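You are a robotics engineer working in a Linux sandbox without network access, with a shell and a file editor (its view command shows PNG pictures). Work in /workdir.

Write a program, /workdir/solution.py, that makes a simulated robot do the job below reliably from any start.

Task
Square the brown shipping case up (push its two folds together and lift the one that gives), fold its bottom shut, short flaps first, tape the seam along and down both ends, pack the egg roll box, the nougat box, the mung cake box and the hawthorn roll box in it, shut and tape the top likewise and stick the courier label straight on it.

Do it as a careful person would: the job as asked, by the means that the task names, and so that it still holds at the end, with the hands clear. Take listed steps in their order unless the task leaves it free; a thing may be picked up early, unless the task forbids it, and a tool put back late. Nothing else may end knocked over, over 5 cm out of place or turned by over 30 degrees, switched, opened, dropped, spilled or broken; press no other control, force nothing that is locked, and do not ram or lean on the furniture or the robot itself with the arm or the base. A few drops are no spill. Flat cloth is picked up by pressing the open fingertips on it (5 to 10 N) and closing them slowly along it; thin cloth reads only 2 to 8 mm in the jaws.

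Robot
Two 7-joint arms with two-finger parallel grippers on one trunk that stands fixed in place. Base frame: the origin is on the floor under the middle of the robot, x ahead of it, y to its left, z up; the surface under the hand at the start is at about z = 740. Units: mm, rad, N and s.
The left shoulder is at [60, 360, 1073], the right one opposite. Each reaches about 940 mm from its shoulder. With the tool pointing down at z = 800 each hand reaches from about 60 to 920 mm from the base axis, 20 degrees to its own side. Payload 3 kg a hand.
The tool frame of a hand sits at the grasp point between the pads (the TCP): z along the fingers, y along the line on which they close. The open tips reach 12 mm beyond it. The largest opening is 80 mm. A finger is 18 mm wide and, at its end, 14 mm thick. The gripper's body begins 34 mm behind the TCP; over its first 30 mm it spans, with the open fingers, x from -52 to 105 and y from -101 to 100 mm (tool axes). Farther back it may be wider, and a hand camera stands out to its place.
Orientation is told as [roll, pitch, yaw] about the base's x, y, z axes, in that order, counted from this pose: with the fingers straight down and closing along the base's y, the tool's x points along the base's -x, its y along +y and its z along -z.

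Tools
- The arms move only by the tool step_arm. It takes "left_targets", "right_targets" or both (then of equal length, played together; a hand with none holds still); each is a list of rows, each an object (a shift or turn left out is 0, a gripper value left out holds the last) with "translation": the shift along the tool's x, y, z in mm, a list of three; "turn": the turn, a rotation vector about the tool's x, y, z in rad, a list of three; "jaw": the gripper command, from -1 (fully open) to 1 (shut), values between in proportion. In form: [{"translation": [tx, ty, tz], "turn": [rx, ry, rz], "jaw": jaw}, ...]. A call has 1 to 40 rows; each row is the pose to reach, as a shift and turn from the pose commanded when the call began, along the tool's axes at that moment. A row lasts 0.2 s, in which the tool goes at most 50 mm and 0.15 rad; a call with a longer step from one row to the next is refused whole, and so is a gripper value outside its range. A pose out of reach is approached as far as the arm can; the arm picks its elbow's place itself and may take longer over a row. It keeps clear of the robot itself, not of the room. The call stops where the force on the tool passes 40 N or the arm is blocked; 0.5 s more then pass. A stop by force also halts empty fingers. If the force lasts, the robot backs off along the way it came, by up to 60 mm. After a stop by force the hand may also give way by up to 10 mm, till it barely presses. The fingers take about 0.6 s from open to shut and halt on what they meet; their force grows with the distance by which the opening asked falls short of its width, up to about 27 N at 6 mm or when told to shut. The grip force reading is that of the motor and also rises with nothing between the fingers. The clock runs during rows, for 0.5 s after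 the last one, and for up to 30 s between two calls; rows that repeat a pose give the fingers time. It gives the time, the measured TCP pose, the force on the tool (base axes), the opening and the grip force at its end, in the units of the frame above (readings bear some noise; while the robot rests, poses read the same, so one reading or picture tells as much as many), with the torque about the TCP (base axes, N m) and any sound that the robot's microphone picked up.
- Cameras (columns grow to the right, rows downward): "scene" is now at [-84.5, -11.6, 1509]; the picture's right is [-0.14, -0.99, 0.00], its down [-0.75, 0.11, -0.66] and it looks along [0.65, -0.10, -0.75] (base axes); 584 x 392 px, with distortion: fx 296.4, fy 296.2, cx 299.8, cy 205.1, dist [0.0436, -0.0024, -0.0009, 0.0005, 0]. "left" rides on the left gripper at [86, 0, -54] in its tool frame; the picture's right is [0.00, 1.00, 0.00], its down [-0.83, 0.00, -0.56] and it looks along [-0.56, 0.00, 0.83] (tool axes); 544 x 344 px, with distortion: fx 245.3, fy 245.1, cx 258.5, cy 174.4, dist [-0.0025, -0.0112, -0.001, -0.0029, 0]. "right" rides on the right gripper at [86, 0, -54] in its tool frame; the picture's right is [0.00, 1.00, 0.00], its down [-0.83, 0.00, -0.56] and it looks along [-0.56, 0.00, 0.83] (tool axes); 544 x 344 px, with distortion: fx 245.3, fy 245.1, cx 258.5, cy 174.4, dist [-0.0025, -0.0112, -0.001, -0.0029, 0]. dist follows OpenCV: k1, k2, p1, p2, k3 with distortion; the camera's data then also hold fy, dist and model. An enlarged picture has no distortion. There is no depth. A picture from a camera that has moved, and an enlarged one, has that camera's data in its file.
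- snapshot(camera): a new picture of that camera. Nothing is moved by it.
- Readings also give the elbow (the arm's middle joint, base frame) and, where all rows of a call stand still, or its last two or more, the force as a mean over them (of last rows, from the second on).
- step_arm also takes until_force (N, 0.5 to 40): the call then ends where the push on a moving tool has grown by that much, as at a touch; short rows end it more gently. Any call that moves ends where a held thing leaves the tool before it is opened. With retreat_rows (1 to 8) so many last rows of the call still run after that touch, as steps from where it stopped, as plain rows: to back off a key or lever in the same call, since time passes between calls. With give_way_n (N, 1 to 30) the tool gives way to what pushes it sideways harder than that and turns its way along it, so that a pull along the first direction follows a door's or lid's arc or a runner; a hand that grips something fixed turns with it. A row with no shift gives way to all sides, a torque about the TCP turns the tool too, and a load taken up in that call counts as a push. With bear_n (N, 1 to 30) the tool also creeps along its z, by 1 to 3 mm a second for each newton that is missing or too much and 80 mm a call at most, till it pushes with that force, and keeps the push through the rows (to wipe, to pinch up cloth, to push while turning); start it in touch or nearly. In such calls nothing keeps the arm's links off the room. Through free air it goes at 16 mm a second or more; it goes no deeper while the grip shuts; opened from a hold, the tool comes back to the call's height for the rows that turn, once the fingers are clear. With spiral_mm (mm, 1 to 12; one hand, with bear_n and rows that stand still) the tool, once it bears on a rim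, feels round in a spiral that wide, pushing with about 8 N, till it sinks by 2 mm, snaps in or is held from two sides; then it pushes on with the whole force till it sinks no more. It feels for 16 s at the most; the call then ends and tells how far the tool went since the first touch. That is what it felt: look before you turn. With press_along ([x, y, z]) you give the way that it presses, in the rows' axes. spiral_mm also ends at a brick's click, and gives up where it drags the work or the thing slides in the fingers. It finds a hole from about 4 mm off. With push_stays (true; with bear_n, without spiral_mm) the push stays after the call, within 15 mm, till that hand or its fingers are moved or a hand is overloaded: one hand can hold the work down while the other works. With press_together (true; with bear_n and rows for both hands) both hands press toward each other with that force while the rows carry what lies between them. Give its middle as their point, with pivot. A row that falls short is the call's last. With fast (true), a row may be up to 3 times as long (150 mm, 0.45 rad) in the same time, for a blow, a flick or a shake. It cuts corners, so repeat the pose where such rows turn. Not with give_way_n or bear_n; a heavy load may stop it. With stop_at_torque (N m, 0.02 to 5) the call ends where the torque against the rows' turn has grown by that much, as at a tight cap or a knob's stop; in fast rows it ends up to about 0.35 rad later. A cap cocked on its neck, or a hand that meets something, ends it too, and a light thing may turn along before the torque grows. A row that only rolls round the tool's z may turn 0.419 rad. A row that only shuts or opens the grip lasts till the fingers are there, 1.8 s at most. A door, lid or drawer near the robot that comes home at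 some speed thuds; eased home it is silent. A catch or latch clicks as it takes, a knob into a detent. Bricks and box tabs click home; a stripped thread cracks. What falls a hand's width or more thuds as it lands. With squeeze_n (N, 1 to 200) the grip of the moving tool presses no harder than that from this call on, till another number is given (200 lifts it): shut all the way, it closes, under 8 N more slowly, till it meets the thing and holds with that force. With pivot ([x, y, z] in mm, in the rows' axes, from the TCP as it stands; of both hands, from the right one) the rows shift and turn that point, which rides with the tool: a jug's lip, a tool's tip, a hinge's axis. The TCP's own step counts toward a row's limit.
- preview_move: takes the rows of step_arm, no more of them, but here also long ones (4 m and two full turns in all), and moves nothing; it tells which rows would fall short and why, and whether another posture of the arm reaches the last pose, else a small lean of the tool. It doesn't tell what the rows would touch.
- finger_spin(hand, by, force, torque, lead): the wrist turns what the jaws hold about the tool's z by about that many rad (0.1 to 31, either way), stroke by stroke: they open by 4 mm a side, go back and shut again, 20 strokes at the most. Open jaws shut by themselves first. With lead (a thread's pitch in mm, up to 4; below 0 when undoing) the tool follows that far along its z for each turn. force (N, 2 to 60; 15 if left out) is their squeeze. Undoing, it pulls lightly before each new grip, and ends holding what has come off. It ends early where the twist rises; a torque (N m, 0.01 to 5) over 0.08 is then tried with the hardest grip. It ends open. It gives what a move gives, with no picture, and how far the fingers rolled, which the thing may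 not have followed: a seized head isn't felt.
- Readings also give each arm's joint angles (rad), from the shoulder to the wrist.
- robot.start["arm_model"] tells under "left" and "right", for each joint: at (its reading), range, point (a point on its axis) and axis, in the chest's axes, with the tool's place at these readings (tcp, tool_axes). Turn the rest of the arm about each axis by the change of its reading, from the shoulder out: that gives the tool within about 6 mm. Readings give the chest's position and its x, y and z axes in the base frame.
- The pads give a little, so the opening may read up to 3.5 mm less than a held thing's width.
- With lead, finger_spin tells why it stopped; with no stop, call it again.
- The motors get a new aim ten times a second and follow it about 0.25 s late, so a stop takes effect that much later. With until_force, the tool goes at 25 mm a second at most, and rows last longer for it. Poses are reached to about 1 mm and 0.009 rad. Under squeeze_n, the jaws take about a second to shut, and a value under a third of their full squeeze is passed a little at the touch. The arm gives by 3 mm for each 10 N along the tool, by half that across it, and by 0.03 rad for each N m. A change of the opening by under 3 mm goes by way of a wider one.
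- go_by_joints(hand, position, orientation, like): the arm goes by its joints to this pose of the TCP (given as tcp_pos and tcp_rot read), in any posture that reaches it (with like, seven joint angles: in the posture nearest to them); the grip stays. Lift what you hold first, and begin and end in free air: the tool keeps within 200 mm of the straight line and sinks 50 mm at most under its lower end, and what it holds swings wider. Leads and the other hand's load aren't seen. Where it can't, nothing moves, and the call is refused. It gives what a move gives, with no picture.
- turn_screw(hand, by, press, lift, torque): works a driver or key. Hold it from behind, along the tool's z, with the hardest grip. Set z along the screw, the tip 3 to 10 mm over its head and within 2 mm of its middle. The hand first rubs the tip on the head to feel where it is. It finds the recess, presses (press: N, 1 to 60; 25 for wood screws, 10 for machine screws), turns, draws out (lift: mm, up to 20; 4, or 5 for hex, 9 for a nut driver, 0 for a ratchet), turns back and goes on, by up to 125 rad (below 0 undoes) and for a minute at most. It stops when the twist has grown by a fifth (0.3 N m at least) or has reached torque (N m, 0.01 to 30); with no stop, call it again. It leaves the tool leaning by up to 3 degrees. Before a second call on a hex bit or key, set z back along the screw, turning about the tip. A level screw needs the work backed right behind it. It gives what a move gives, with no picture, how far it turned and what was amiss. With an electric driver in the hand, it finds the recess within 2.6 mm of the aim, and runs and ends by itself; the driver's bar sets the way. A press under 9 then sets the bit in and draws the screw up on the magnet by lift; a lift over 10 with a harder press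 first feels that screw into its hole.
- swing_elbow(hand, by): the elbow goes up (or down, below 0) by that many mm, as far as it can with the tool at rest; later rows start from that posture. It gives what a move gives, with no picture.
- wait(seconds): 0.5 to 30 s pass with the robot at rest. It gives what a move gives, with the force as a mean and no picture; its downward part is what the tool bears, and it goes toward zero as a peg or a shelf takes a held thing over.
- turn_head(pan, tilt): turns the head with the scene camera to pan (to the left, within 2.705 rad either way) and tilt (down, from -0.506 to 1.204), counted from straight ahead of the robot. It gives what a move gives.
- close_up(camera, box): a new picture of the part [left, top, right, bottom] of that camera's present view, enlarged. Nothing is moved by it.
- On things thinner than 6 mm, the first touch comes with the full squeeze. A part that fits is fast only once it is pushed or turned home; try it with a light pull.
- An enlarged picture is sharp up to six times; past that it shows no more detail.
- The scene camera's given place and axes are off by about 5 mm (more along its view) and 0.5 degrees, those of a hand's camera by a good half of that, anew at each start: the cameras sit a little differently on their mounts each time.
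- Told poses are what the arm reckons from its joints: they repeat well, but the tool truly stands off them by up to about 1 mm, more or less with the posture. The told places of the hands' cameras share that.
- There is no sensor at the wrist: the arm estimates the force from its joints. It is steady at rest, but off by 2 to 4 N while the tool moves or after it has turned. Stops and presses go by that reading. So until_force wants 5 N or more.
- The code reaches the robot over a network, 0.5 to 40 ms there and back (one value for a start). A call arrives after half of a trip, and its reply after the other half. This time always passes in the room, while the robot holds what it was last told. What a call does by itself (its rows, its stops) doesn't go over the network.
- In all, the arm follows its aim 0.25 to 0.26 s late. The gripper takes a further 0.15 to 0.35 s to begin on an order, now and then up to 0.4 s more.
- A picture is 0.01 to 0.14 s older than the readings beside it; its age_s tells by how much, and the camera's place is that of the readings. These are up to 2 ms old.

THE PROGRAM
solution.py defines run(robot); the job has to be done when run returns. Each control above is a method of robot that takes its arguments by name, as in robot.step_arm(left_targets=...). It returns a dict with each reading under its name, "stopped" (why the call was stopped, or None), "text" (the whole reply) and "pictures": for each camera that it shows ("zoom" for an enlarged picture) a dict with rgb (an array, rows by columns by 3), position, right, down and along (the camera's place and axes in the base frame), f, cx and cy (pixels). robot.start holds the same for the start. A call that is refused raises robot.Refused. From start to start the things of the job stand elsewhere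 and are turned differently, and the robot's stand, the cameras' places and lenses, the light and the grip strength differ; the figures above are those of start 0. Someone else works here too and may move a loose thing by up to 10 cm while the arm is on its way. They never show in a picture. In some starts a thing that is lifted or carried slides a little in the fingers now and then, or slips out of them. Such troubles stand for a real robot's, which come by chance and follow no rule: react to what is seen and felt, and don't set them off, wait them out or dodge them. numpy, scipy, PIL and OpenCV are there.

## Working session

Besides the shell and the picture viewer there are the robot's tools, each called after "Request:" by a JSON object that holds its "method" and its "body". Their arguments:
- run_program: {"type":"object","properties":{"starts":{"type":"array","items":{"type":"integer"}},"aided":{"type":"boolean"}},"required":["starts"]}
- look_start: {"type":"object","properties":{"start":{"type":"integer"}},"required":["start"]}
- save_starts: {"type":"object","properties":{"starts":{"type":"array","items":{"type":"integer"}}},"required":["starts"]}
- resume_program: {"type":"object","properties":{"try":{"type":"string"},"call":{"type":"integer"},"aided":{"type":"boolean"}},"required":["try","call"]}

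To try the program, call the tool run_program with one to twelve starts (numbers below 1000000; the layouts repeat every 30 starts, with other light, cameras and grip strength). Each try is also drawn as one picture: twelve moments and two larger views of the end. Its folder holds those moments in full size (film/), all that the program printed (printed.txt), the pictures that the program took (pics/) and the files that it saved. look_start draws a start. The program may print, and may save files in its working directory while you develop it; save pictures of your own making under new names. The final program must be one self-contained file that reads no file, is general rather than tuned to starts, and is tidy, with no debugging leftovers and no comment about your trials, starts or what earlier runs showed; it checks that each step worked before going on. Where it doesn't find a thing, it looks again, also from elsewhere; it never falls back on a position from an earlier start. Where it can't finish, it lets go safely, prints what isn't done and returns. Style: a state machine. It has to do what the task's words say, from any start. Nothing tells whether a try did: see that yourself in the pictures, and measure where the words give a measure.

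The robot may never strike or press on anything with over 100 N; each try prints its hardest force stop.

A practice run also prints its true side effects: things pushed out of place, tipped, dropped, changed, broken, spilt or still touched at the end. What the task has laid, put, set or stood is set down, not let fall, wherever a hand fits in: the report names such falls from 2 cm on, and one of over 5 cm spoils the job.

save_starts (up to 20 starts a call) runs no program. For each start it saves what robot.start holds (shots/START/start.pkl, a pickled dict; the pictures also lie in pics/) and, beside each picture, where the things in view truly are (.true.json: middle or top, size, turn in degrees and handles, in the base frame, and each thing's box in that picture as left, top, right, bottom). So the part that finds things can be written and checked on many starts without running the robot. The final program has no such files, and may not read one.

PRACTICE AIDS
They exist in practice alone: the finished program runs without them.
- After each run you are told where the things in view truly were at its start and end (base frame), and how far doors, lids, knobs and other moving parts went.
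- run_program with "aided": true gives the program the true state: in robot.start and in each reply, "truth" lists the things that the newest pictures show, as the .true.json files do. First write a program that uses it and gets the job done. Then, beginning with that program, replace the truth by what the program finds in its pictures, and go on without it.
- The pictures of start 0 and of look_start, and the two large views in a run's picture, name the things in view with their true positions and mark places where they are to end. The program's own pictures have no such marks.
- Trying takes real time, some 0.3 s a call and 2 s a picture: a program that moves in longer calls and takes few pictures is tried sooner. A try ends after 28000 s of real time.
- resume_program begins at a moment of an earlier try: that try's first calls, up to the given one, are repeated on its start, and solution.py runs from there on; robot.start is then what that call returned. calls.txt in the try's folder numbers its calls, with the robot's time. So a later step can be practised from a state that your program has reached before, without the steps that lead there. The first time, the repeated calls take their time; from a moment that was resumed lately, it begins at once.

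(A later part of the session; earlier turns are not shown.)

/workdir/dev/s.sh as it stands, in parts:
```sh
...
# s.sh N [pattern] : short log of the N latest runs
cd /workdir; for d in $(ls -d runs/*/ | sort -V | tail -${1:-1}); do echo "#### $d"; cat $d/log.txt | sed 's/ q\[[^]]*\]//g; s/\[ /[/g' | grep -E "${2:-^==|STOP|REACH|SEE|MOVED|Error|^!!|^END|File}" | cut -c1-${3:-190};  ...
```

```bash
cd /workdir && grep -E "SEE|^==" runs/071_start3/log.txt | cut -c1-150
```

```text
== begin from call 0 t 0.0
== clear_gun from call 4 t 6.3
6 SEE gun  [ 500.4 -406. ] -10.9 err[-3.4 9. 1.1] [0.97] tilt0
9 SEE gun  [ 498.3 -415.9] -10.9 err[-5.6 -0.9 1.1] [1.0] tilt0
11 SEE gun  [ 499.3 -416.6] -11.2 err[-4.5 -1.6 0.8] [0.93] tilt0
== lay_out from call 22 t 29.7
23 SEE lying_case  [493.7 -58.4] -123.2 slope=1.9 err[-2.3 5.6 -0.2] [0.99] tilt0 btf=0 bw=178 lBf=0 rtf=-0 rw=2
25 SEE has_moved  False trueNone [] 
33 SEE lying_case  [ 458.3 -203.2] -94.6 slope=1.9 err[-1.7 6.8 0.4] [0.99] tilt0 bBf=0 btf=0 bw=178 fBf=0 ftf=0 rtf=0 rw=2
46 SEE calibrate  True {'scene': array([ 1. , -0.2, -1.2, 0.2, 0.3, -0. ]), 'left': array([-0.7, 1.4, 0.3, -0.1, 0.2, -0.1]), 'right': array([ 1.7, 1.
47 SEE lying_case  [ 461.1 -210.4] -94.7 slope=2.0 err[ 1.1 -0.4 0.3] [0.99] tilt0 bBf=0 btf=0 bw=178 fBf=0 ftf=0 lw=2
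49 SEE has_moved  False trueNone [] 
56 SEE lying_case  [ 454.7 -210.9] -91.1 slope=2.0 err[ 0.7 -0.9 -0.1] [0.99] tilt0 bBf=0 btf=0 bw=178 fBf=0 ftf=0 lw=2
== square from call 56 t 91.9
58 SEE has_moved  False trueNone [] 
76 SEE lying_case  [ 455.4 -275.1] -91.4 slope=77.1 err[ 0.4 -0.1 -0.4] [0.89] tilt0 bBf=0 btf=0 bw=103 fBf=0 rBf=-0 rtf=0 rw=77
== stand from call 76 t 152.5
77 SEE lying_case  [ 455.4 -275. ] -91.4 slope=77.2 err[ 0.4 0. -0.4] [0.89, 0.89] tilt0 bBf=0 btf=0 bw=103 fBf=0 rBf=-0 rtf=0 rw=77
87 SEE standing_case  [ 469. -159.9] -120.6 flaps=[ 1.3 -2.2 6.1 2.7] err[ 2. -0.7 0.4] [0.98] z866.0 bBf=0 btf=0 bw=90 fBf=0 rBf=0 rtf=0 rw=90
== shut_bottom from call 87 t 180.6
88 SEE standing_case  [ 469.2 -159.8] -120.7 flaps=[ 1.3 -2.3 5.7 2.8] err[ 2.2 -0.7 0.3] [0.97] z866.0 bBf=0 btf=0 bw=90 fBf=0 rBf=0 rtf=0 rw=90
115 SEE held_case  [ 473.3 -158.7] -118.6 flaps=[90 90 90 90] err[0.8 0.5 0.4] [0.75] z866.0 bBf=90 btf=3 bw=93 fBf=90 lBf=90 lw=87 rBf=90 rtf=0 rw=87
== tape_bottom from call 115 t 263.5
116 SEE gun  [ 538.9 -625.3] -11.4 [0.97] 
119 SEE gun  [ 538.4 -625.6] -11.4 err[-1.5 -0.7 0.6] [1.0] tilt0
121 SEE gun  [ 538.9 -626.1] -11.7 err[-1. -1.1 0.3] [0.93] tilt0
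171 SEE standing_case  [ 473.3 -158.9] -118.6 flaps=[99.8 90. 90.3 83. ] err[ 0.8 -0.8 0.4] [0.92] z866.0 bBf=90 btf=1 bw=92 fBf=90 rBf=90 rtf=0 rw=88
172 SEE is_taped  True trueNone [] 
== turn_over from call 172 t 380.7
173 SEE standing_case  [ 473.3 -158.8] -118.6 flaps=[100.4 90. 89.8 83.2] err[ 0.8 -0.7 0.4] [0.94] z866.0 bBf=90 btf=1 bw=92 fBf=90 rBf=90 rtf=0 rw=8
184 SEE standing_case  [ 469.4 -160.7] -121.3 flaps=[ 1.1 -4.5 8.6 0.5] err[-0.1 -0.5 -0.3] [0.98] z792.0 btf=1 fBf=90 ftf=1 rBf=90 rtf=0 rw=88
185 SEE is_taped  False trueNone [] 
== open_top from call 185 t 414.1
186 SEE standing_case  [ 469.5 -160.8] -121.4 flaps=[ 1.2 -4.3 7.5 0.6] err[-0. -0.5 -0.4] [0.98] z792.0 btf=1 fBf=90 ftf=1 rBf=90 rtf=0 rw=88
197 SEE standing_case  [ 474.4 -151.5] -122.2 flaps=[-50.3 -43.5 -31.5 -27.5] err[ 0.2 -0.4 -0.2] [0.93] z792.0 btf=-44 ftf=-44 ltf=-26 rBf=90 rtf=-32
== pack from call 197 t 447.3
198 SEE standing_case  [ 474.4 -151.6] -122.2 flaps=[-49.8 -43.6 -31.4 -27.8] err[ 0.2 -0.5 -0.2] [0.93] z792.0 btf=-44 ftf=-44 ltf=-26 rBf=90 rtf=-32
199 SEE box egg roll box [502.4 337.3] 70.5 foot=0.3 width=47.8 err[ 6.4 3.3 -0.5] [1.0, 0.75] tilt0 z[748.0, 786.0]
202 SEE box egg roll box [493.8 329.1] 71.5 foot=-0.0 width=48.1 err[-2.2 -4.9 0.5] [0.98, 0.64] tilt0 z[748.0, 786.0]
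204 SEE box egg roll box [495.7 332.9] 71.1 foot=6.1 width=48.1 err[-0.3 -1.1 0.1] [0.8, 0.74] tilt0 z[748.0, 786.0]
214 SEE is_packed egg roll box True true[ 502. -109. -33.] [] tilt0 z[747.0, 785.0]
== pack from call 216 t 480.7
217 SEE standing_case  [ 474.4 -151.4] -122.2 flaps=[-50.2 -43.6 -31.6 -27.5] err[ 0.2 -0.3 -0.2] [0.93] z792.0 btf=-44 ftf=-44 ltf=-26 rBf=90 rtf=-32
218 SEE box hawthorn roll box [376.2 256.1] 70.4 foot=5.6 width=48.0 err[2.2 0.1 0.4] [0.94, 0.66] tilt0 z[748.0, 784.0]
221 SEE box hawthorn roll box [372.3 252.3] 70.5 foot=-0.4 width=48.1 err[-1.7 -3.7 0.5] [1.0, 0.48] tilt0 z[748.0, 784.0]
223 SEE box hawthorn roll box [371.7 250.3] 70.3 foot=-0.2 width=48.2 err[-2.3 -5.7 0.3] [0.98, 0.63] tilt0 z[748.0, 784.0]
233 SEE is_packed hawthorn roll box True true[ 449. -180. -32.] [] tilt0 z[747.0, 783.0]
== pack from call 235 t 515.8
236 SEE standing_case  [ 474.4 -151.6] -122.2 flaps=[-50.3 -43.6 -31.6 -27.6] err[-0.5 -1.7 0.8] [0.93] z792.0 btf=-44 ftf=-44 ltf=-26 rBf=90 rtf=-32 
237 SEE box nougat box [422.4 367.8] 65.5 foot=1.2 width=47.9 err[ 4.4 2.8 -0.5] [0.92, 0.63] tilt0 z[748.0, 778.0]
240 SEE box nougat box [417.9 363.7] 66.0 foot=4.2 width=48.2 err[-0.1 -1.3 0. ] [1.0, 0.52] tilt0 z[748.0, 778.0]
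242 SEE box nougat box [417.7 363.9] 66.2 foot=5.1 width=48.1 err[-0.3 -1.1 0.2] [1.0, 0.53] tilt0 z[748.0, 778.0]
252 SEE is_packed nougat box True true[ 500. -107. -32.] [] tilt0 z[785.0, 815.0]
== pack from call 254 t 548.1
255 SEE standing_case  [ 474.4 -151.7] -122.2 flaps=[-50.1 -43.7 -31.6 -27.6] err[-0.5 -1.7 0.8] [0.93] z792.0 btf=-44 ftf=-44 ltf=-26 rBf=90 rtf=-32 
256 SEE box mung cake box [451.4 223.3] 64.4 foot=9.5 width=48.1 err[-0.6 -0.7 -0.6] [0.98, 0.6] tilt0 z[748.0, 782.0]
259 SEE box mung cake box [452.8 225.4] 65.2 foot=9.2 width=48.2 err[0.8 1.4 0.2] [0.93, 0.5] tilt0 z[748.0, 782.0]
261 SEE box mung cake box [452.9 223.6] 65.1 foot=4.5 width=48.1 err[ 0.9 -0.4 0.1] [0.91, 0.67] tilt0 z[748.0, 782.0]
271 SEE is_packed mung cake box True true[ 453. -183. -32.] [] tilt0 z[783.0, 817.0]
== shut_top from call 273 t 581.1
274 SEE standing_case  [ 474.2 -151.7] -122.2 flaps=[-49.9 -43.6 -31.4 -27.6] err[-0.6 -1.7 0.8] [0.93] z792.0 btf=-44 ftf=-44 ltf=-26 rBf=90 rtf=-32 
298 SEE held_case  [ 474.5 -151.7] -121.6 flaps=[90 90 90 90] err[0.3 0.4 0.4] [0.67] z792.0 bBf=90 btf=90 bw=92 fBf=90 ftf=90 ltf=90 rBf=90 rtf=90 rw
== tape_top from call 298 t 656.9
299 SEE gun  [ 535.9 -624.3] -11.4 [0.97] 
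302 SEE gun  [ 535.5 -624.6] -11.5 [1.0] 
304 SEE gun  [ 536. -625.2] -11.7 err[-0.9 -1.3 0.3] [0.93] tilt0
354 SEE standing_case  [ 474.3 -153.3] -122.1 flaps=[101.1 90. 90.4 82.5] err[ 0.1 -1.2 -0.1] [0.96] z792.0 btf=90 fBf=90 ftf=90 rBf=90 rtf=90 rw=88
355 SEE is_taped  True trueNone [] 
== label from call 355 t 778.4
356 SEE standing_case  [ 474.2 -153.4] -122.1 flaps=[100.5 90. 90.5 82.1] err[ 0.1 -1.3 -0.1] [0.95] z792.0 btf=90 fBf=90 ftf=90 rBf=90 rtf=90 rw=88
366 SEE standing_case  [ 377.4 -149.7] -90.4 flaps=[100.7 90. 81.5 90.3] err[ 0.2 -0.8 0.6] [0.95] z792.0 btf=90 bw=92 ftf=90 rBf=90 rtf=90 rw=88
367 SEE label  [697.7 -9.5] 10.0 err[-0.3 -0.5 0. ] [1.0] tilt0 z[814.0, 816.0]
370 SEE label  [697.5 -10.6] 9.9 err[-0.5 -1.6 -0.1] [1.0] tilt0 z[814.0, 816.0]
372 SEE label  [698.1 -10.6] 10.4 err[ 0.1 -1.6 0.4] [1.0] tilt0 z[814.0, 816.0]
374 SEE label  [698. -9.8] 10.4 err[ 0. -0.8 0.4] [1.0] tilt0 z[814.0, 816.0]
379 SEE standing_case  [ 377.3 -149.7] -90.4 flaps=[101.3 90. 81.7 90.4] err[ 0.1 -0.8 0.6] [0.96] z792.0 btf=90 fBf=90 ftf=90 lBf=90 ltf=90 lw=88 rtf
388 SEE stuck_label  [ 414.1 -149.5] -90.7 err[-0.9 -0.5 0.3] [1.0] tilt0 z[845.0, 845.0]
397 SEE stuck_label  [ 414.2 -149.4] -90.6 err[-0.8 -0.4 0.4] [1.0] tilt0 z[845.0, 845.0]
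398 SEE standing_case  [ 377.7 -150.3] -90.3 flaps=[100.7 90. 81.4 90.3] err[ 0.5 1. -0.3] [0.96] z792.0 btf=90 bw=92 ftf=90 rBf=90 rtf=90 rw=88
== return_gun from call 398 t 882.0
399 SEE gun  [ 535.3 -624.2] -11.2 err[-0.6 -0.2 0.8] [0.96] tilt0
402 SEE gun  [ 534.7 -624.1] -11.2 err[-1.1 -0.1 0.8] [1.0] tilt0
404 SEE gun  [ 535.1 -624.9] -11.5 err[-0.8 -0.9 0.5] [0.93] tilt0
416 SEE gun  [ 499.2 -416.3] -10.7 err[-0.7 -1. 0.3] [0.96] tilt0
== end at call 416 t 906.2 {}
```

```bash
cd /workdir && f(){ sed 's/ q\[[^]]*\]//g; s/\[ /[/g' runs/071_start$1/log.txt | awk -v a=$2 -v b=$3 '$1+0>=a && $1+0<=b || /^!!/ && l>=a && l<=b {print} {if($1+0>0) l=$1+0}' | cut -c1-${4:-130}; }; declare -f f > dev/f.sh; echo S12; f 12 100 140; echo S10; f 10 108 150 | grep -v "SEE gun"; echo S6;  f 6 112 182 | grep -v "SEE gun"
```

```text
S12
100 hold_short_flaps L[426.8 -134.4 922.6] F[-2. 1. 3.] g79.6 
101 fold_long_flaps R[494.3 -223.6 1035.7] F[-2. -4. 2.] g0.0 
102 fold_long_flaps R[613. -186.8 970.2] F[-1. -3. 2.] g40.1 
103 fold_long_flaps R[523. -131.8 933.3] F[-3. -5. 15.] g40.1 
104 fold_long_flaps L[329.1 -127.1 970.1] F[-1. 0. -0.] g79.9 
105 fold_long_flaps L[429.1 -187.6 937.6] F[-5. 2. 6.] g79.6 
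106 fold_long_flaps L[450.8 -193.5 935. ] F[-3. 2. 4.] g79.9 
107 fold_long_flaps L[451.2 -193.5 933.7] F[-4. 4. 8.] g79.9 
108 fold_long_flaps R[634.1 -199. 1049.4] F[-2. -1. 3.] g40.1 
109 rest R[430.1 -479.8 1039.6] F[-2. 2. 2.] g79.9 
110 rest R[429.8 -479.6 1040. ] F[2. 0. 2.] g79.9 
111 held_case R[452.3 -343.2 1103.5] F[-3. -2. 3.] g79.9 
112 MOVED case [402.0, -120.0, 866.0] -121.0 -> [408.0, -116.0, 866.0] -120.0 tilt 90
113 rest R[430. -480. 1040.5] F[-0. 1. 3.] g79.9 
114 rest R[430.1 -479.6 1040.6] F[0. 2. 2.] g79.9 
114 SEE held_case  [473.5 -154.9] -119.7 flaps=[90 90 90 90] err[0.8 2.5 0.3] [0.71] z866.0 bBf=90 btf=2 bw=93 fBf=90 lBf=90 lw=87
115 SEE gun  [531. -622.1] -11.6 [0.96] 
116 pick_gun R[452.2 -632.5 989.1] F[3. 2. 2.] g59.8 
117 close_in R[452.1 -631.7 899.7] F[0. -0. 1.] g59.8 
118 SEE gun  [531.8 -623.2] -11.8 err[-1.1 0.7 0.2] [1.0] tilt0
119 close_in R[452.8 -632.9 838.6] F[2. 1. 1.] g59.8 
120 SEE gun  [531.4 -623.9] -12.0 err[-1.5 0.1 -0. ] [0.97] tilt0
121 pick_gun R[452.7 -632.7 814.6] F[1. 2. 3.] g59.8 
122 pick_gun R[452.6 -632.9 768.7] F[0. -1. -0.] g59.8 
123 pick_gun R[452.3 -632.7 769. ] F[0. -0. 0.] g22.1 
124 pick_gun R[452.2 -633.3 789.1] F[-0. -2. -7.] g22.1 
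125 tape R[452. -632.4 1018.8] F[1. 0. -7.] g22.1 
126 tape R[611.6 -315.3 1077. ] F[3. -1. -2.] g0.0 thud STOP stopped in row 9 (right hand): the held thing left the tool; the comm
!! Setback while taping the bottom: a move was cut short (stopped in row 9 (right hand): the held thing left the tool; the command
127 put_gun R[611.1 -316.7 1077.5] F[1. -1. -0.] g60.2 
128 put_gun R[611.6 -316.8 1177. ] F[1. 0. -1.] g60.2 
129 rest R[428.6 -481.4 1041.4] F[-0. 2. -2.] g79.9 
130 rest R[429.6 -479.6 1040.3] F[-0. -1. -1.] g79.9 
131 rest R[429.6 -479.8 1040.4] F[-1. -1. -1.] g79.9 
132 rest R[429.6 -479.7 1040.4] F[-1. -2. -1.] g79.9 
133 let_go L[422.1 -190.6 1057. ] F[-1. -1. 1.] g79.9 
134 rest L[420.1 339.8 1042.2] F[-3. 0. 0.] g79.9 
135 rest L[420.2 340.5 1039.6] F[-3. 1. 0.] g79.9 
136 MOVED case [408.0, -116.0, 866.0] -120.0 -> [404.0, -113.0, 866.0] -124.0 tilt 90
136 MOVED red tape gun [494.0, -625.0, 769.0] -12.0 -> [502.0, -460.0, 767.0] 73.0 tilt 176
136 SEE standing_case  [466.2 -157.5] -124.3 flaps=[53.3 51. 82.3 82.8] err[0.2 0.8 -0.3] [0.53, 0.54, 0.56, 0.56, 0.83, 0.94, 0.8
137 elbow_out L[300.2 -99. 1087.4] F[-1. 2. -0.] g79.9 R[520.2 -419.7 1090.4] F[-5. -5. 1.] g79.9 
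138 elbow_out R[520. -419.8 1090.4] F[-2. -3. -2.] g79.9 
139 fold_long_flaps R[546.2 -152.1 981.8] F[-2. -4. 0.] g40.1 
140 fold_long_flaps R[521. -134.3 933.3] F[-3. -5. 15.] g40.1 
S10
108 close_in R[455. -634.9 899.6] F[-0. -1. -0.] g60.0 
110 close_in R[454.9 -635.4 839. ] F[1. -0. 0.] g60.0 
112 pick_gun R[456.5 -634.7 814.2] F[-0. -1. 1.] g60.0 
113 pick_gun R[456.1 -635.6 768.9] F[1. 1. -1.] g60.0 
114 pick_gun R[455.8 -635.4 769.1] F[2. 1. -1.] g21.9 
115 pick_gun R[455.9 -635.3 789.5] F[-1. 2. -1.] g21.9 
116 tape R[455.8 -634.8 1018. ] F[1. 2. -5.] g21.9 
117 tape R[620.6 -299.4 1079.6] F[-0. 0. -6.] g21.9 
118 tape R[619.6 -300.7 1079.3] F[0. 1. -4.] g21.9 
119 tape R[569.6 15.6 1101.2] F[1. 0. -6.] g21.9 
120 roll R[555.7 -9.2 1049.4] F[2. -0. -5.] g21.9 Tb78 
121 roll R[552.5 -14.7 1049.2] F[1. -0. -4.] g21.9 Tb27 
122 roll R[552.1 -16. 1048.9] F[2. -0. -5.] g21.9 Tb87 
123 roll R[551.4 -17.1 1049.3] F[2. 1. -5.] g21.9 Tb38 
124 roll R[550.6 -18.3 1049.5] F[2. 1. -5.] g21.9 Tb53 
125 roll R[549.3 -20. 1049.2] F[2. 2. -5.] g21.9 Tb397 
126 roll R[549.5 -21.1 1049.1] F[2. 3. -5.] g21.9 Tb515 
127 roll R[548.7 -22. 1049.3] F[3. 5. -5.] g21.9 Tb610 
128 roll R[548. -23.2 1048.6] F[3. 5. -5.] g21.9 Tb713 
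129 roll R[547.4 -23.8 1049.3] F[3. 5. -5.] g21.9 Tb808 
130 roll R[546.5 -25.3 1049.7] F[4. 5. -5.] g21.9 Tb809 
131 roll R[545.9 -27. 1049.3] F[5. 5. -4.] g22.1 Tb813 
132 roll R[545.3 -27.7 1049.1] F[4. 5. -4.] g22.1 Tb886 
133 roll R[544.7 -29.2 1049.4] F[4. 5. -6.] g22.3 Tb1004 
134 roll R[544.2 -30.7 1049.3] F[4. 6. -5.] g22.3 Tb945 
135 roll R[543.2 -31.9 1049.4] F[4. 6. -5.] g22.5 Tb873 
136 roll R[542.4 -33.3 1049.1] F[5. 6. -4.] g22.8 Tb903 
137 roll R[562.4 2.6 1049.7] F[1. 0. -4.] g21.9 Tb247 
!! Setback while taping the bottom: the tape did not take.
138 take_back R[562.1 2.5 1090.2] F[0. 1. -5.] g21.9 
139 left_off L[346.5 -135.3 1029. ] F[-0. -1. 0.] g79.6 
140 rest L[419.4 340. 1040.3] F[1. -1. 2.] g79.6 
141 rest L[420.2 339.7 1040.2] F[0. 0. 2.] g79.6 
142 take_back R[457.1 -633.5 1018.6] F[0. 1. -4.] g21.9 
143 put_gun R[456.1 -634.5 1019.2] F[0. 1. -4.] g21.9 
144 put_gun R[456.9 -634.6 790.7] F[1. 1. 1.] g21.9 
145 put_gun R[456.2 -634.3 790.5] F[0. -1. -4.] g21.9  STOP stopped in row 3 (right hand): the force on the tool changed by as muc
146 put_gun R[456.3 -634.3 790.6] F[-1. -0. -3.] g59.8 
147 put_gun R[457.8 -634. 890.3] F[-0. -1. -1.] g59.8 
148 rest R[432. -480.1 1039.7] F[0. 0. -3.] g79.8 
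149 rest R[430.1 -480.1 1040.1] F[1. -0. -1.] g79.8 
150 rest R[430.1 -480.2 1040. ] F[1. -0. -1.] g79.8 
S6
112 MOVED case [402.0, -122.0, 866.0] -121.0 -> [409.0, -119.0, 866.0] -119.0 tilt 90
113 rest R[430.1 -480.4 1039.9] F[2. 1. 0.] g80.1 
114 rest R[430.1 -480.1 1040. ] F[2. 0. 0.] g80.1 
114 SEE held_case  [476.6 -157.8] -118.7 flaps=[90 90 90 90] err[2.1 1.4 0.3] [0.66] z866.0 bBf=90 bw=93 fBf=90 ftf=0 lBf=90 lw=87
116 pick_gun R[452.1 -633.7 988.9] F[2. -0. -1.] g59.8 
117 close_in R[453. -634. 899.] F[0. -1. 0.] g59.8 
119 close_in R[454.9 -634. 839.3] F[2. 0. 2.] g59.8 
121 pick_gun R[455. -633.6 814.2] F[2. -1. -0.] g59.8 
122 pick_gun R[454.6 -633.6 768.9] F[0. 1. 2.] g59.8 
123 pick_gun R[454.3 -633.5 769. ] F[0. 1. 2.] g22.0 
124 pick_gun R[454. -633.3 788.2] F[0. 0. -5.] g22.0 
125 tape R[454.7 -633.6 1019.5] F[-1. 1. -3.] g22.0 
126 tape R[620.1 -299.5 1080.2] F[-1. -1. -3.] g22.0 
127 tape R[619.7 -300.1 1080.2] F[0. 0. -4.] g22.0 
128 tape R[572.3 15.4 1102.3] F[1. -1. -6.] g22.0 
129 roll R[557.1 -10.4 1049.6] F[1. -1. -5.] g22.0 Tb205 
130 roll R[554.1 -15.5 1049.5] F[0. 0. -5.] g22.0 Tb227 
131 roll R[554. -16.5 1050. ] F[-0. -0. -5.] g22.0 Tb131 
132 roll R[553.4 -17.6 1050. ] F[-0. -1. -5.] g22.0 Tb123 
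133 roll R[552.8 -18.8 1049.5] F[-0. -0. -5.] g22.0 Tb221 
134 roll R[552.3 -20. 1049.4] F[1. 1. -5.] g22.0 Tb478 
135 roll R[551. -21.6 1049.8] F[2. 3. -5.] g22.0 Tb649 
136 roll R[551.1 -22.8 1050.6] F[1. 4. -6.] g22.0 Tb802 
137 roll R[550.5 -23.7 1050.1] F[1. 4. -6.] g22.0 Tb870 rip
138 roll R[550.5 -24.3 1095.7] F[2. 3. -5.] g22.0 Tb870 
139 roll R[524.1 -70.5 1117.9] F[2. 1. -5.] g22.0 Tb272 
140 roll R[523.9 -70.4 1116.1] F[2. 0. -5.] g22.0 Tb315 
141 roll R[523.8 -70.2 1114.4] F[1. 0. -5.] g22.0 Tb387 
142 roll R[524.3 -70.6 1113.5] F[1. 1. -5.] g22.0 Tb377 
143 roll R[524.2 -70.6 1113.2] F[1. 1. -3.] g22.0 Tb345 
144 roll R[523.8 -70.4 1113. ] F[1. 1. 1.] g22.0 Tb348 snap, rip
145 roll R[523.6 -70.3 1112.9] F[1. 0. 3.] g22.0 Tb334 
146 roll R[524.1 -70.4 1112.9] F[0. 1. 6.] g22.0 Tb253 
147 roll R[498.6 -117.1 1112.7] F[1. 2. 6.] g22.0 Tb527 rip, rip
148 lay_tape L[417.5 -137.2 937.4] F[1. 1. 0.] g79.8 
149 lay_tape L[417.6 -136.7 933.5] F[1. 4. 10.] g79.8 
150 roll R[426.2 -248.9 1112.7] F[0. 2. 5.] g22.0 Tb523 rip, rip, rip, rip
151 roll R[349.1 -389.8 1026.5] F[-1. 1. -2.] g22.0 Tb238 
152 roll R[351.1 -386.4 1026. ] F[-2. -1. -3.] g22.0 Tb87 
153 roll R[351.3 -385.7 1026.6] F[-3. -3. -3.] g22.0 Tb-45 
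154 roll R[352.6 -384. 1026.1] F[-3. -3. -3.] g22.4 Tb-138 rip
155 roll R[353.2 -382.8 1026.4] F[-2. -3. -3.] g22.4 Tb-144 
156 roll R[353.9 -381.6 1026.8] F[-2. -3. -4.] g22.8 Tb-138 
157 roll R[354.6 -380.3 1026.6] F[-2. -4. -4.] g23.1 Tb-84 
158 roll R[355.2 -379.2 1026.7] F[-2. -5. -3.] g23.1 Tb-116 
159 roll R[356.1 -378.2 1026.3] F[-3. -5. -4.] g23.4 Tb-98 
160 roll R[356.7 -376.2 1026.7] F[-2. -5. -3.] g23.4 Tb-161 
161 roll R[357.4 -374.6 1026.7] F[-2. -4. -3.] g23.8 Tb-132 
162 roll R[357.9 -373.6 1026. ] F[-3. -5. -3.] g24.1 Tb-146 
163 roll R[358.5 -372.6 1026.4] F[-2. -4. -3.] g24.1 Tb-110 
164 roll R[359.2 -370.9 1026. ] F[-3. -3. -2.] g24.5 Tb-105 
165 roll R[360.2 -370. 1026.3] F[-3. -3. -1.] g24.8 Tb-185 
166 roll R[360.3 -369.4 992.3] F[-3. -3. -3.] g24.8 Tb-202 rip
167 roll R[368.2 -354.4 1009.7] F[1. 0. -3.] g24.8 Tb365 
168 roll R[375.1 -342.4 1021.6] F[-4. -5. -2.] g24.8 Tb-67 
169 roll R[382.3 -329.6 1032.3] F[-4. -8. 0.] g24.8 Tb-296 
170 roll R[389. -317.4 1040.8] F[-6. -9. 4.] g24.8 Tb-299 
171 roll R[396.1 -303.8 1048.2] F[-6. -10. 9.] g25.2 Tb-306 
172 roll R[402.7 -290. 1053.1] F[-5. -10. 12.] g25.5 Tb-207 
173 roll R[371.2 -349.4 1132.6] F[-0. 0. -6.] g22.8 Tb257 snap
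!! Setback while taping the bottom: the tape was not cut.
174 take_back R[371.2 -349.4 1132.6] F[-0. 0. -6.] g22.8 
175 left_off L[312.7 -79.4 1028.8] F[2. 1. -0.] g79.8 
176 rest L[419.1 339.6 1040.2] F[1. 0. -1.] g79.8 
177 rest L[420.1 339.8 1039.7] F[0. 0. -0.] g79.8 
178 take_back R[474.6 -597.4 1025.1] F[-0. 1. -3.] g22.0 
179 take_back R[457.2 -633.3 1018.8] F[-1. -0. -3.] g22.0 
180 put_gun R[457.1 -633.5 1018.7] F[-1. 0. -3.] g22.0 
181 put_gun R[456.5 -633.6 789.5] F[0. 1. -3.] g22.0 
182 put_gun R[456.8 -634.4 769.7] F[-1. 1. -0.] g22.0 
```

```bash
cd /workdir && for s in 1 5 10 3; do grep -B3 "robot refused" runs/071_start$s/log.txt | cut -c1-170; done; grep -h " tape R" runs/071_start{1,3,11}/log.txt | cut -c1-150
```

```text
308 pick_gun R[ 457.1 -634.5 789.2] F[ 0. -1. -3.] g21.9 q[-0.5 0.4 -0.1 2.4 0.1 0.3 -0.5] 
309 tape R[ 456.2 -634.6 1019.1] F[-1. 2. -4.] g21.9 q[-0.4 -0.1 -0.2 2.4 -0. 0.9 -0.4] 
310 tape R[ 620.4 -299.8 1079.7] F[ 1. 0. -3.] g21.9 q[-0.1 0. 0.2 2. -0. 1.1 0.7] 
!! Setback while taping the top: the robot refused a move (it found no way there; nothing moved).
298 pick_gun R[ 457.9 -634.5 789.1] F[-1. 0. -5.] g21.8 q[-0.5 0.4 -0.1 2.4 0.1 0.3 -0.5] 
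299 tape R[ 458.3 -634.2 1019. ] F[-1. 0. -5.] g21.8 q[-0.4 -0.1 -0.2 2.4 -0. 0.9 -0.4] 
300 tape R[ 619.6 -300.4 1079.9] F[-0. -1. -6.] g21.8 q[-0.1 0. 0.2 2. -0. 1.1 0.7] 
!! Setback while taping the top: the robot refused a move (it found no way there; nothing moved).
379 pick_gun R[ 457.1 -635.3 789.3] F[-0. -1. -5.] g21.9 q[-0.5 0.4 -0.1 2.4 0.1 0.3 -0.5] 
380 tape R[ 457.6 -635.3 1018.7] F[-1. -2. -5.] g21.9 q[-0.4 -0.1 -0.2 2.4 -0. 0.9 -0.4] 
381 tape R[ 619.7 -301.3 1080.4] F[ 0. -0. -4.] g21.9 q[-0.1 0. 0.2 2. -0. 1.1 0.6] 
!! Setback while taping the top: the robot refused a move (it found no way there; nothing moved).
125 tape R[ 459.9 -635.4 1018.3] F[ 0. -0. -5.] g21.9 q[-0.4 -0.1 -0.2 2.3 -0. 0.9 -0.4] 
126 tape R[ 620.4 -299.7 1081.2] F[ 2. 1. -4.] g21.9 q[-0.1 0. 0.2 2. -0. 1.1 0.6] 
127 tape R[ 620. -300.4 1081.1] F[-1. 2. -4.] g21.9 q[-1.2 0.8 1.7 1.9 -0.8 1.4 1.2] 
128 tape R[ 570.2 15.8 1101. ] F[ 2. 1. -2.] g21.9 q[-0.3 1.4 1.5 1.1 0.1 1.8 1.5] 
309 tape R[ 456.2 -634.6 1019.1] F[-1. 2. -4.] g21.9 q[-0.4 -0.1 -0.2 2.4 -0. 0.9 -0.4] 
310 tape R[ 620.4 -299.8 1079.7] F[ 1. 0. -3.] g21.9 q[-0.1 0. 0.2 2. -0. 1.1 0.7] 
349 tape R[ 458.4 -635.1 1018.9] F[ 1. -2. -5.] g21.9 q[-0.4 -0.1 -0.2 2.4 -0. 0.9 -0.4] 
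350 tape R[ 619.5 -301.1 1080.5] F[-0. 2. -7.] g21.9 q[-0.1 0. 0.2 2. -0. 1.1 0.7] 
351 tape R[ 619.8 -299.6 1079.6] F[-0. 1. -8.] g21.9 q[-1.2 0.9 1.7 1.9 -0.9 1.4 1.3] 
352 tape R[ 574.1 1.2 1101.3] F[ 1. 1. -4.] g21.9 q[-0.4 1.4 1.5 1.2 0.1 1.8 1.5] 
126 tape R[ 459.9 -635.6 1018.9] F[-0. 0. -6.] g21.8 q[-0.5 -0.1 -0.1 2.4 -0. 0.9 -0.4] 
127 tape R[ 619.9 -299.1 1079.7] F[ 1. 0. -3.] g21.8 q[-0.1 0. 0.3 2. -0. 1.1 0.6] 
128 tape R[ 619.7 -300. 1080.2] F[-1. 1. -5.] g21.8 q[-1.3 0.8 1.7 1.9 -0.8 1.4 1.2] 
129 tape R[ 567.7 14.4 1101.8] F[-1. -1. -4.] g21.8 q[-0.3 1.4 1.5 1.2 0.1 1.8 1.5] 
309 tape R[ 457.1 -634.2 1019.3] F[-1. 1. -4.] g21.8 q[-0.4 -0.1 -0.2 2.4 -0. 0.9 -0.4] 
310 tape R[ 620.3 -299.2 1081. ] F[ 0. 0. -4.] g21.8 q[-0.1 0. 0.2 2. -0. 1.1 0.7] 
311 tape R[ 619.9 -300. 1080.7] F[-0. 0. -2.] g21.8 q[-1.2 0.9 1.7 1.9 -0.9 1.4 1.3] 
312 tape R[ 578.5 17.1 1101.7] F[-1. 1. -4.] g21.8 q[-0.3 1.5 1.5 1.2 0.1 1.8 1.5] 
125 tape R[ 459.7 -635.6 1018.4] F[ 2. -1. -4.] g22.0 q[-0.4 -0.1 -0.2 2.4 -0. 0.9 -0.4] 
126 tape R[ 620. -299.6 1079.9] F[ 0. -1. -3.] g22.0 q[-0.1 0. 0.2 2. -0. 1.1 0.6] 
127 tape R[ 620. -300.2 1079.9] F[ 2. -0. -2.] g22.0 q[-1.2 0.8 1.7 1.9 -0.8 1.4 1.2] 
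128 tape R[ 567.3 13.9 1102.2] F[-0. -0. -5.] g22.0 q[-0.3 1.4 1.5 1.2 0.1 1.8 1.5] 
314 tape R[ 457.6 -635.9 1019.5] F[ 1. 1. -4.] g22.0 q[-0.4 -0.1 -0.2 2.4 -0. 0.9 -0.4] 
315 tape R[ 620.1 -299.8 1080.4] F[-0. -0. -2.] g22.0 q[-0.1 0. 0.2 2. -0. 1.1 0.7] 
316 tape R[ 619.8 -300. 1079.7] F[ 2. 1. -4.] g22.0 q[-1.2 0.9 1.7 1.9 -0.9 1.5 1.3] 
317 tape R[ 577.1 6.2 1101.8] F[ 1. 3. -3.] g22.0 q[-0.4 1.4 1.5 1.2 0.1 1.8 1.5] 
```

```bash
cd /workdir && head -3 runs/071_start12/calls.txt | cut -c1-200; for s in 1 2 3 5 6 10 11; do echo "s$s"; grep -E " roll " runs/071_start$s/log.txt | sed 's/ q\[[^]]*\]//g' | awk '{match($0,/g[0-9.]+ Tb-?[0-9]+.*/); x=substr($0,RSTART+1); sub(/ Tb/,":",x); gsub(/, /,"+",x); gsub(/ /,"",x); if($1>l+12 && l) printf "\n"; l=$1; printf "%s ",x} END{print ""}' | sed 's/2[12]\.[0-9]://g'; done; ls runs/071_start12/*.pkl | sed -n 18,30p
```

```text
1 1.2 s turn_head
2 4.3 s step_arm
3 5.9 s go_by_joints
s1
1 -93 -30 -18 75 90 457 564 715rip 719rip+rip -50 -42 -68 -97 -125rip -117 -71 287rip+rip 175rip+rip+rip+rip -425 -567rip -891 -654rip -714 -319 -388snap -200 
199SEEboxeggrollbox[575.8230.4]93.1foot=2.0width=47.9err[6.84.40.1][0.9+0.89]tilt0z[748.0+786.0] 202SEEboxeggrollbox[567.2224.9]93.1foot=6.8width=48.2err[-1.8-1.10.1][1.0+0.68]tilt0z[748.0+786.0] 204SEEboxeggrollbox[567.3225.]93.1foot=7.2width=48.2err[-1.7-1.0.1][1.0+0.71]tilt0z[748.0+786.0] 214MOVEDeggrollbox[569.0+226.0+767.0]-87.0->[497.0+-123.0+766.0]-33.0tilt0 214SEEis_packedeggrollboxTruetrue[497.-123.-33.][]tilt0z[747.0+785.0] 218SEEboxhawthornrollbox[486.4110.4]93.4foot=7.1width=48.1err[1.42.41.4][1.0+0.92]tilt0z[748.0+784.0] 221SEEboxhawthornrollbox[482.9104.7]92.0foot=2.8width=48.1err[-2.1-3.3-0.][1.0+0.44]tilt0z[748.0+784.0] 223SEEboxhawthornrollbox[483.1106.4]91.9foot=5.8width=48.1err[-1.9-1.6-0.1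][0.98+0.73]tilt0z[748.0+784.0] 233MOVEDhawthornrollbox[485.0+108.0+766.0]-88.0->[445.0+-202.0+765.0]-32.0tilt0 233SEEis_packedhawthornrollboxTruetrue[445.-202.-32.][]tilt0z[747.0+783.0] 
33 -40 -37 -61 -97 221 704 771rip 678rip+rip 131 -38 -32 16 14 8 -17rip -30 -56 230rip+rip 146rip+rip+rip+rip -400 -746 -860rip -574rip+rip+snap+rip -415 -398 -481snap -31 
407MOVEDeggrollbox[495.0+-126.0+766.0]-33.0->[377.0+-100.0+766.0]-1.0tilt0 407MOVEDhawthornrollbox[445.0+-203.0+765.0]-32.0->[376.0+-193.0+765.0]0.0tilt0 
s2
88 21 19 116 126 465 434 651rip 771rip -49 -95 -143 -129rip -101 -70 175rip+rip 215rip+rip+rip+rip -345 -858 -882rip -457 -392 -524snap -187 
187SEEboxeggrollbox[767.27.]149.6foot=2.2width=47.9err[9.21.0.6][0.78+0.67]tilt0z[748.0+786.0] 196SEEis_packedeggrollboxFalsetrue[758.6.149.][]tilt0z[748.0+786.0] 199SEEboxeggrollbox[766.96.8]149.4foot=2.4width=47.9err[8.90.80.4][0.76+0.68]tilt0z[748.0+786.0] 208SEEis_packedeggrollboxFalsetrue[758.6.149.][]tilt0z[748.0+786.0] 211SEEboxeggrollbox[766.76.8]149.5foot=2.6width=47.9err[8.70.80.5][0.76+0.68]tilt0z[748.0+786.0] 220SEEis_packedeggrollboxFalsetrue[758.6.149.][]tilt0z[748.0+786.0] 223SEEboxeggrollbox[767.16.9]149.6foot=2.3width=47.9err[9.10.90.6][0.78+0.68]tilt0z[748.0+786.0] 232SEEis_packedeggrollboxFalsetrue[758.6.149.][]tilt0z[748.0+786.0] 235SEEboxeggrollbox[767.16.9]149.5foot=2.4width=47.9err[9.10.90.5][0.78+0.67]tilt0z[748.0+786.0] 244SEEis_packedeggrollboxFalsetrue[758.6.149.][]tilt0z[748.0+786.0] 247SEEboxeggrollbox[766.97.]149.4foot=2.4width=47.9err[8.91.0.4][0.81+0.67]tilt0z[748.0+786.0] 
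s3
4 4 86 46 278 465 697rip 615 48 6 -6 -30 -10 56snap+rip 42 -19 302rip+rip 265rip+rip+rip+rip -127rip -575 -716 -691rip+rip -478 -311 -344snap 6 
199SEEboxeggrollbox[502.4337.3]70.5foot=0.3width=47.8err[6.43.3-0.5][1.0+0.75]tilt0z[748.0+786.0] 202SEEboxeggrollbox[493.8329.1]71.5foot=-0.0width=48.1err[-2.2-4.90.5][0.98+0.64]tilt0z[748.0+786.0] 204SEEboxeggrollbox[495.7332.9]71.1foot=6.1width=48.1err[-0.3-1.10.1][0.8+0.74]tilt0z[748.0+786.0] 214MOVEDeggrollbox[496.0+334.0+767.0]-109.0->[502.0+-109.0+766.0]-33.0tilt0 214SEEis_packedeggrollboxTruetrue[502.-109.-33.][]tilt0z[747.0+785.0] 218SEEboxhawthornrollbox[376.2256.1]70.4foot=5.6width=48.0err[2.20.10.4][0.94+0.66]tilt0z[748.0+784.0] 221SEEboxhawthornrollbox[372.3252.3]70.5foot=-0.4width=48.1err[-1.7-3.70.5][1.0+0.48]tilt0z[748.0+784.0] 223SEEboxhawthornrollbox[371.7250.3]70.3foot=-0.2width=48.2err[-2.3-5.70.3][0.98+0.63]tilt0z[748.0+784.0] 233MOVEDhawthornrollbox[374.0+256.0+766.0]-110.0->[449.0+-180.0+765.0]-32.0tilt0 233SEEis_packedhawthornrollboxTruetrue[449.-180.-32.][]tilt0z[747.0+783.0] 
159 46 132 104 138 282 633 800rip 749rip+rip 119 108 126 163 105 54 22rip 75 -80 210rip+rip 288rip+rip+rip+rip -22rip -500 -417rip -383 -139 -406snap 3 
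366MOVEDeggrollbox[500.0+-113.0+766.0]-33.0->[378.0+-103.0+766.0]-1.0tilt0 366MOVEDhawthornrollbox[449.0+-182.0+765.0]-32.0->[371.0+-188.0+765.0]0.0tilt0 
s5
-260 -179 -202 -180 -109 70 342 479 603rip 593rip+rip -191 -181 -181 -209 -207 -202rip -217 -61rip+rip -19rip+rip+rip+rip -432 -913rip -760rip -562 -409 -401snap -414 
189SEEboxeggrollbox[660.9172.3]50.5foot=0.6width=47.9err[8.92.3-0.5][0.98+0.72]tilt0z[748.0+786.0] 192SEEboxeggrollbox[652.9166.3]51.2foot=7.0width=48.1err[0.9-3.70.2][0.8+0.49]tilt0z[748.0+786.0] 194SEEboxeggrollbox[649.3162.2]51.3foot=8.2width=48.0err[-2.7-7.80.3][0.77+0.67]tilt0z[748.0+786.0] 204MOVEDeggrollbox[652.0+170.0+767.0]-129.0->[497.0+-105.0+766.0]-31.0tilt0 204SEEis_packedeggrollboxTruetrue[497.-105.-31.][]tilt0z[747.0+785.0] 208SEEboxhawthornrollbox[514.5139.4]49.7foot=3.3width=47.9err[3.51.4-0.3][0.98+0.69]tilt0z[748.0+784.0] 211SEEboxhawthornrollbox[508.3131.5]50.5foot=-0.6width=48.2err[-2.7-6.50.5][1.0+0.5]tilt0z[748.0+784.0] 213SEEboxhawthornrollbox[507.6130.7]51.3foot=0.0width=48.1err[-3.4-7.31.3][0.92+0.55]tilt0z[748.0+784.0] 223MOVEDhawthornrollbox[511.0+138.0+766.0]-130.0->[448.0+-183.0+765.0]-32.0tilt0 223SEEis_packedhawthornrollboxTruetrue[448.-183.-32.][]tilt0z[747.0+783.0] 
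313MOVEDhawthornrollbox[450.0+-186.0+765.0]-31.0->[444.0+-184.0+765.0]-33.0tilt0 
-171 -188 -140 -130 33 418 563 720rip 466rip+rip -299 -284 -269 -211 -222 -234rip -207 -177 -125rip+rip -43rip+rip+rip+rip -488 -783rip -1013 -946rip+rip -759 -777 -905snap -385 
396MOVEDeggrollbox[494.0+-109.0+766.0]-32.0->[370.0+-99.0+766.0]1.0tilt0 396MOVEDhawthornrollbox[445.0+-185.0+765.0]-33.0->[370.0+-190.0+765.0]1.0tilt0 
s6
205 227 131 123 221 478 649 802 870rip 870 272 315 387 377 345 348snap+rip 334 253 527rip+rip 523rip+rip+rip+rip 238 87 -45 -138rip -144 -138 23.1:-84 23.1:-116 23.4:-98 23.4:-161 23.8:-132 24.1:-146 24.1:-110 24.5:-105 24.8:-185 24.8:-202rip 24.8:365 24.8:-67 24.8:-296 24.8:-299 25.2:-306 25.5:-207 257snap 
60 70 105 159 120 141 362 593 868 843rip 606 316 199 200 49 113 264 161snap+rip 141 312rip+rip 297rip+rip+rip+rip 35 -142 -233 -302rip -322 -323 23.1:-257 23.1:-282 23.4:-302 23.4:-328 23.8:-320 24.1:-337 24.1:-335 24.5:-407 24.5:-405 24.8:-412rip 24.8:191snap 23.4:294 
303SEEboxeggrollbox[823.79.5]11.1foot=5.6width=47.9err[18.2.5-0.9][0.75+0.41]tilt0z[748.0+786.0] 307SEEboxeggrollbox[803.177.2]11.6foot=5.5width=48.2err[-1.90.2-0.4][0.98+0.64]tilt0z[748.0+786.0] 309SEEboxeggrollbox[800.875.3]11.5foot=9.1width=48.1err[-4.2-1.7-0.5][0.78+0.71]tilt0z[748.0+786.0] 319MOVEDeggrollbox[805.0+77.0+767.0]-168.0->[498.0+-105.0+766.0]-33.0tilt0 319SEEis_packedeggrollboxTruetrue[498.-105.-33.][]tilt0z[747.0+785.0] 323SEEboxhawthornrollbox[679.8143.7]10.5foot=5.0width=48.0err[3.81.7-0.5][0.98+0.51]tilt0z[748.0+784.0] 327SEEboxhawthornrollbox[672.7141.4]10.2foot=0.5width=48.2err[-3.3-0.6-0.8][1.0+0.48]tilt0z[748.0+784.0] 329SEEboxhawthornrollbox[671.139.8]9.9foot=2.5width=48.2err[-5.-2.2-1.1][0.87+0.45]tilt0z[748.0+784.0] 340MOVEDhawthornrollbox[676.0+142.0+766.0]-169.0->[458.0+-187.0+765.0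]149.0tilt0 340SEEis_packedhawthornrollboxTruetrue[458.-187.149.][]tilt0z[747.0+783.0] 
s10
78 27 87 38 53 397 515 610 713 808 809 813 886 1004 945 873 903 247 
160 167 250 212 161 336 649 821 872rip 575rip+rip 189 137 172 232 292 367 328rip 299 385rip+rip 257rip+rip+rip+rip -44 -84 -409 -541rip -526rip+rip -195 -229 -452snap 6 
270SEEboxeggrollbox[638.8156.5]34.4foot=2.3width=47.9err[5.8-1.5-0.6][0.56+0.47+0.75+0.75]tilt0z[748.0+786.0] 273SEEboxeggrollbox[627.9155.3]35.7foot=0.8width=48.2err[-5.1-2.70.7][0.91+0.69]tilt0z[748.0+786.0] 275SEEboxeggrollbox[627.9155.2]35.6foot=1.8width=48.1err[-5.1-2.80.6][0.89+0.77]tilt0z[748.0+786.0] 285MOVEDeggrollbox[633.0+158.0+767.0]-145.0->[494.0+-111.0+766.0]-31.0tilt0 285SEEis_packedeggrollboxTruetrue[494.-111.-31.][]tilt0z[747.0+785.0] 289SEEboxhawthornrollbox[492.7166.9]32.5foot=3.6width=47.9err[3.70.9-1.5][0.92+0.68]tilt0z[748.0+784.0] 292SEEboxhawthornrollbox[483.3164.6]34.7foot=-2.3width=48.1err[-5.7-1.40.7][0.98+0.48]tilt0z[748.0+784.0] 294SEEboxhawthornrollbox[482.2163.7]34.6foot=-0.1width=48.1err[-6.8-2.30.6][0.79+0.4]tilt0z[748.0+784.0] 304MOVEDhawthornrollbox[489.0+166.0+766.0]-146.0->[449.0+-187.0+765.0]-31.0tilt0 304SEEis_packedhawthornrollboxTruetrue[449.-187.-31.][]tilt0z[747.0+783.0] 
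33 31 -41 -5 253 311 492 572rip 469rip -25 20 90 52 10 -75 -62 -130rip -117 -183 231rip+rip 17rip+rip+rip+rip -261 -287rip -598 -827 -638rip+rip+snap+rip -515 -561 -417snap -241 
480MOVEDeggrollbox[493.0+-115.0+766.0]-32.0->[371.0+-102.0+766.0]0.0tilt0 480MOVEDhawthornrollbox[448.0+-189.0+765.0]-31.0->[370.0+-188.0+765.0]0.0tilt0 
s11
-132 -94 -218 -130 184 317 429 641rip 572rip+rip -209 -182 -165 -234 -215 -257rip -226 -219 152rip+rip 80rip+rip+rip+rip -531rip -777 -919 -1113 -1027rip+rip -744 -630 -641snap -169 
204SEEboxeggrollbox[672.7210.3]42.6foot=1.9width=48.0err[7.72.3-0.4][0.62+0.46+0.75+0.73]tilt0z[748.0+786.0] 207SEEboxeggrollbox[660.8204.4]43.0foot=-1.1width=48.1err[-4.2-3.60.][0.98+0.65]tilt0z[748.0+786.0] 209SEEboxeggrollbox[661.1204.5]42.9foot=1.3width=48.1err[-3.9-3.5-0.1][0.98+0.66]tilt0z[748.0+786.0] 219MOVEDeggrollbox[665.0+208.0+767.0]-137.0->[490.0+-118.0+766.0]-29.0tilt0 219SEEis_packedeggrollboxTruetrue[490.-118.-29.][]tilt0z[747.0+785.0] 223SEEboxhawthornrollbox[524.7199.]40.4foot=3.4width=47.9err[3.71.-1.6][0.92+0.72]tilt0z[748.0+784.0] 226SEEboxhawthornrollbox[518.2193.]41.2foot=-1.0width=48.2err[-2.8-5.-0.8][1.0+0.49]tilt0z[748.0+784.0] 228SEEboxhawthornrollbox[516.1193.7]42.2foot=-0.1width=48.0err[-4.9-4.30.2][0.81+0.38]tilt0z[748.0+784.0] 238MOVEDhawthornrollbox[521.0+198.0+766.0]-138.0->[444.0+-194.0+765.0]-32.0tilt0 238SEEis_packedhawthornrollboxTruetrue[444.-194.-32.][]tilt0z[747.0+783.0] 
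301MOVEDhawthornrollbox[444.0+-194.0+765.0]-32.0->[448.0+-191.0+765.0]-31.0tilt9 
-255 -228 -284 -303 -134 164 332 554rip 354rip+rip -363 -282 -241 -257 -245 -254 -382rip -65rip+rip -172rip+rip+rip+rip -566 -728 -897rip -1057 -1065rip+rip -1004 -866 -994snap -291 
371MOVEDeggrollbox[491.0+-120.0+766.0]-29.0->[371.0+-102.0+766.0]3.0tilt0 371MOVEDhawthornrollbox[449.0+-189.0+765.0]-29.0->[372.0+-184.0+765.0]2.0tilt9 
runs/071_start12/d086_standing_case_zoom.pkl
runs/071_start12/d087_standing_case_zoom.pkl
runs/071_start12/d112_held_case_right.pkl
runs/071_start12/d115_gun_zoom.pkl
runs/071_start12/d118_gun_right.pkl
runs/071_start12/d120_gun_right.pkl
runs/071_start12/d136_standing_case_zoom.pkl
runs/071_start12/d149_held_case_right.pkl
runs/071_start12/d152_gun_zoom.pkl
runs/071_start12/d154_gun_right.pkl
runs/071_start12/d158_gun_right.pkl
runs/071_start12/d162_gun_right.pkl
runs/071_start12/d170_standing_case_zoom.pkl
```

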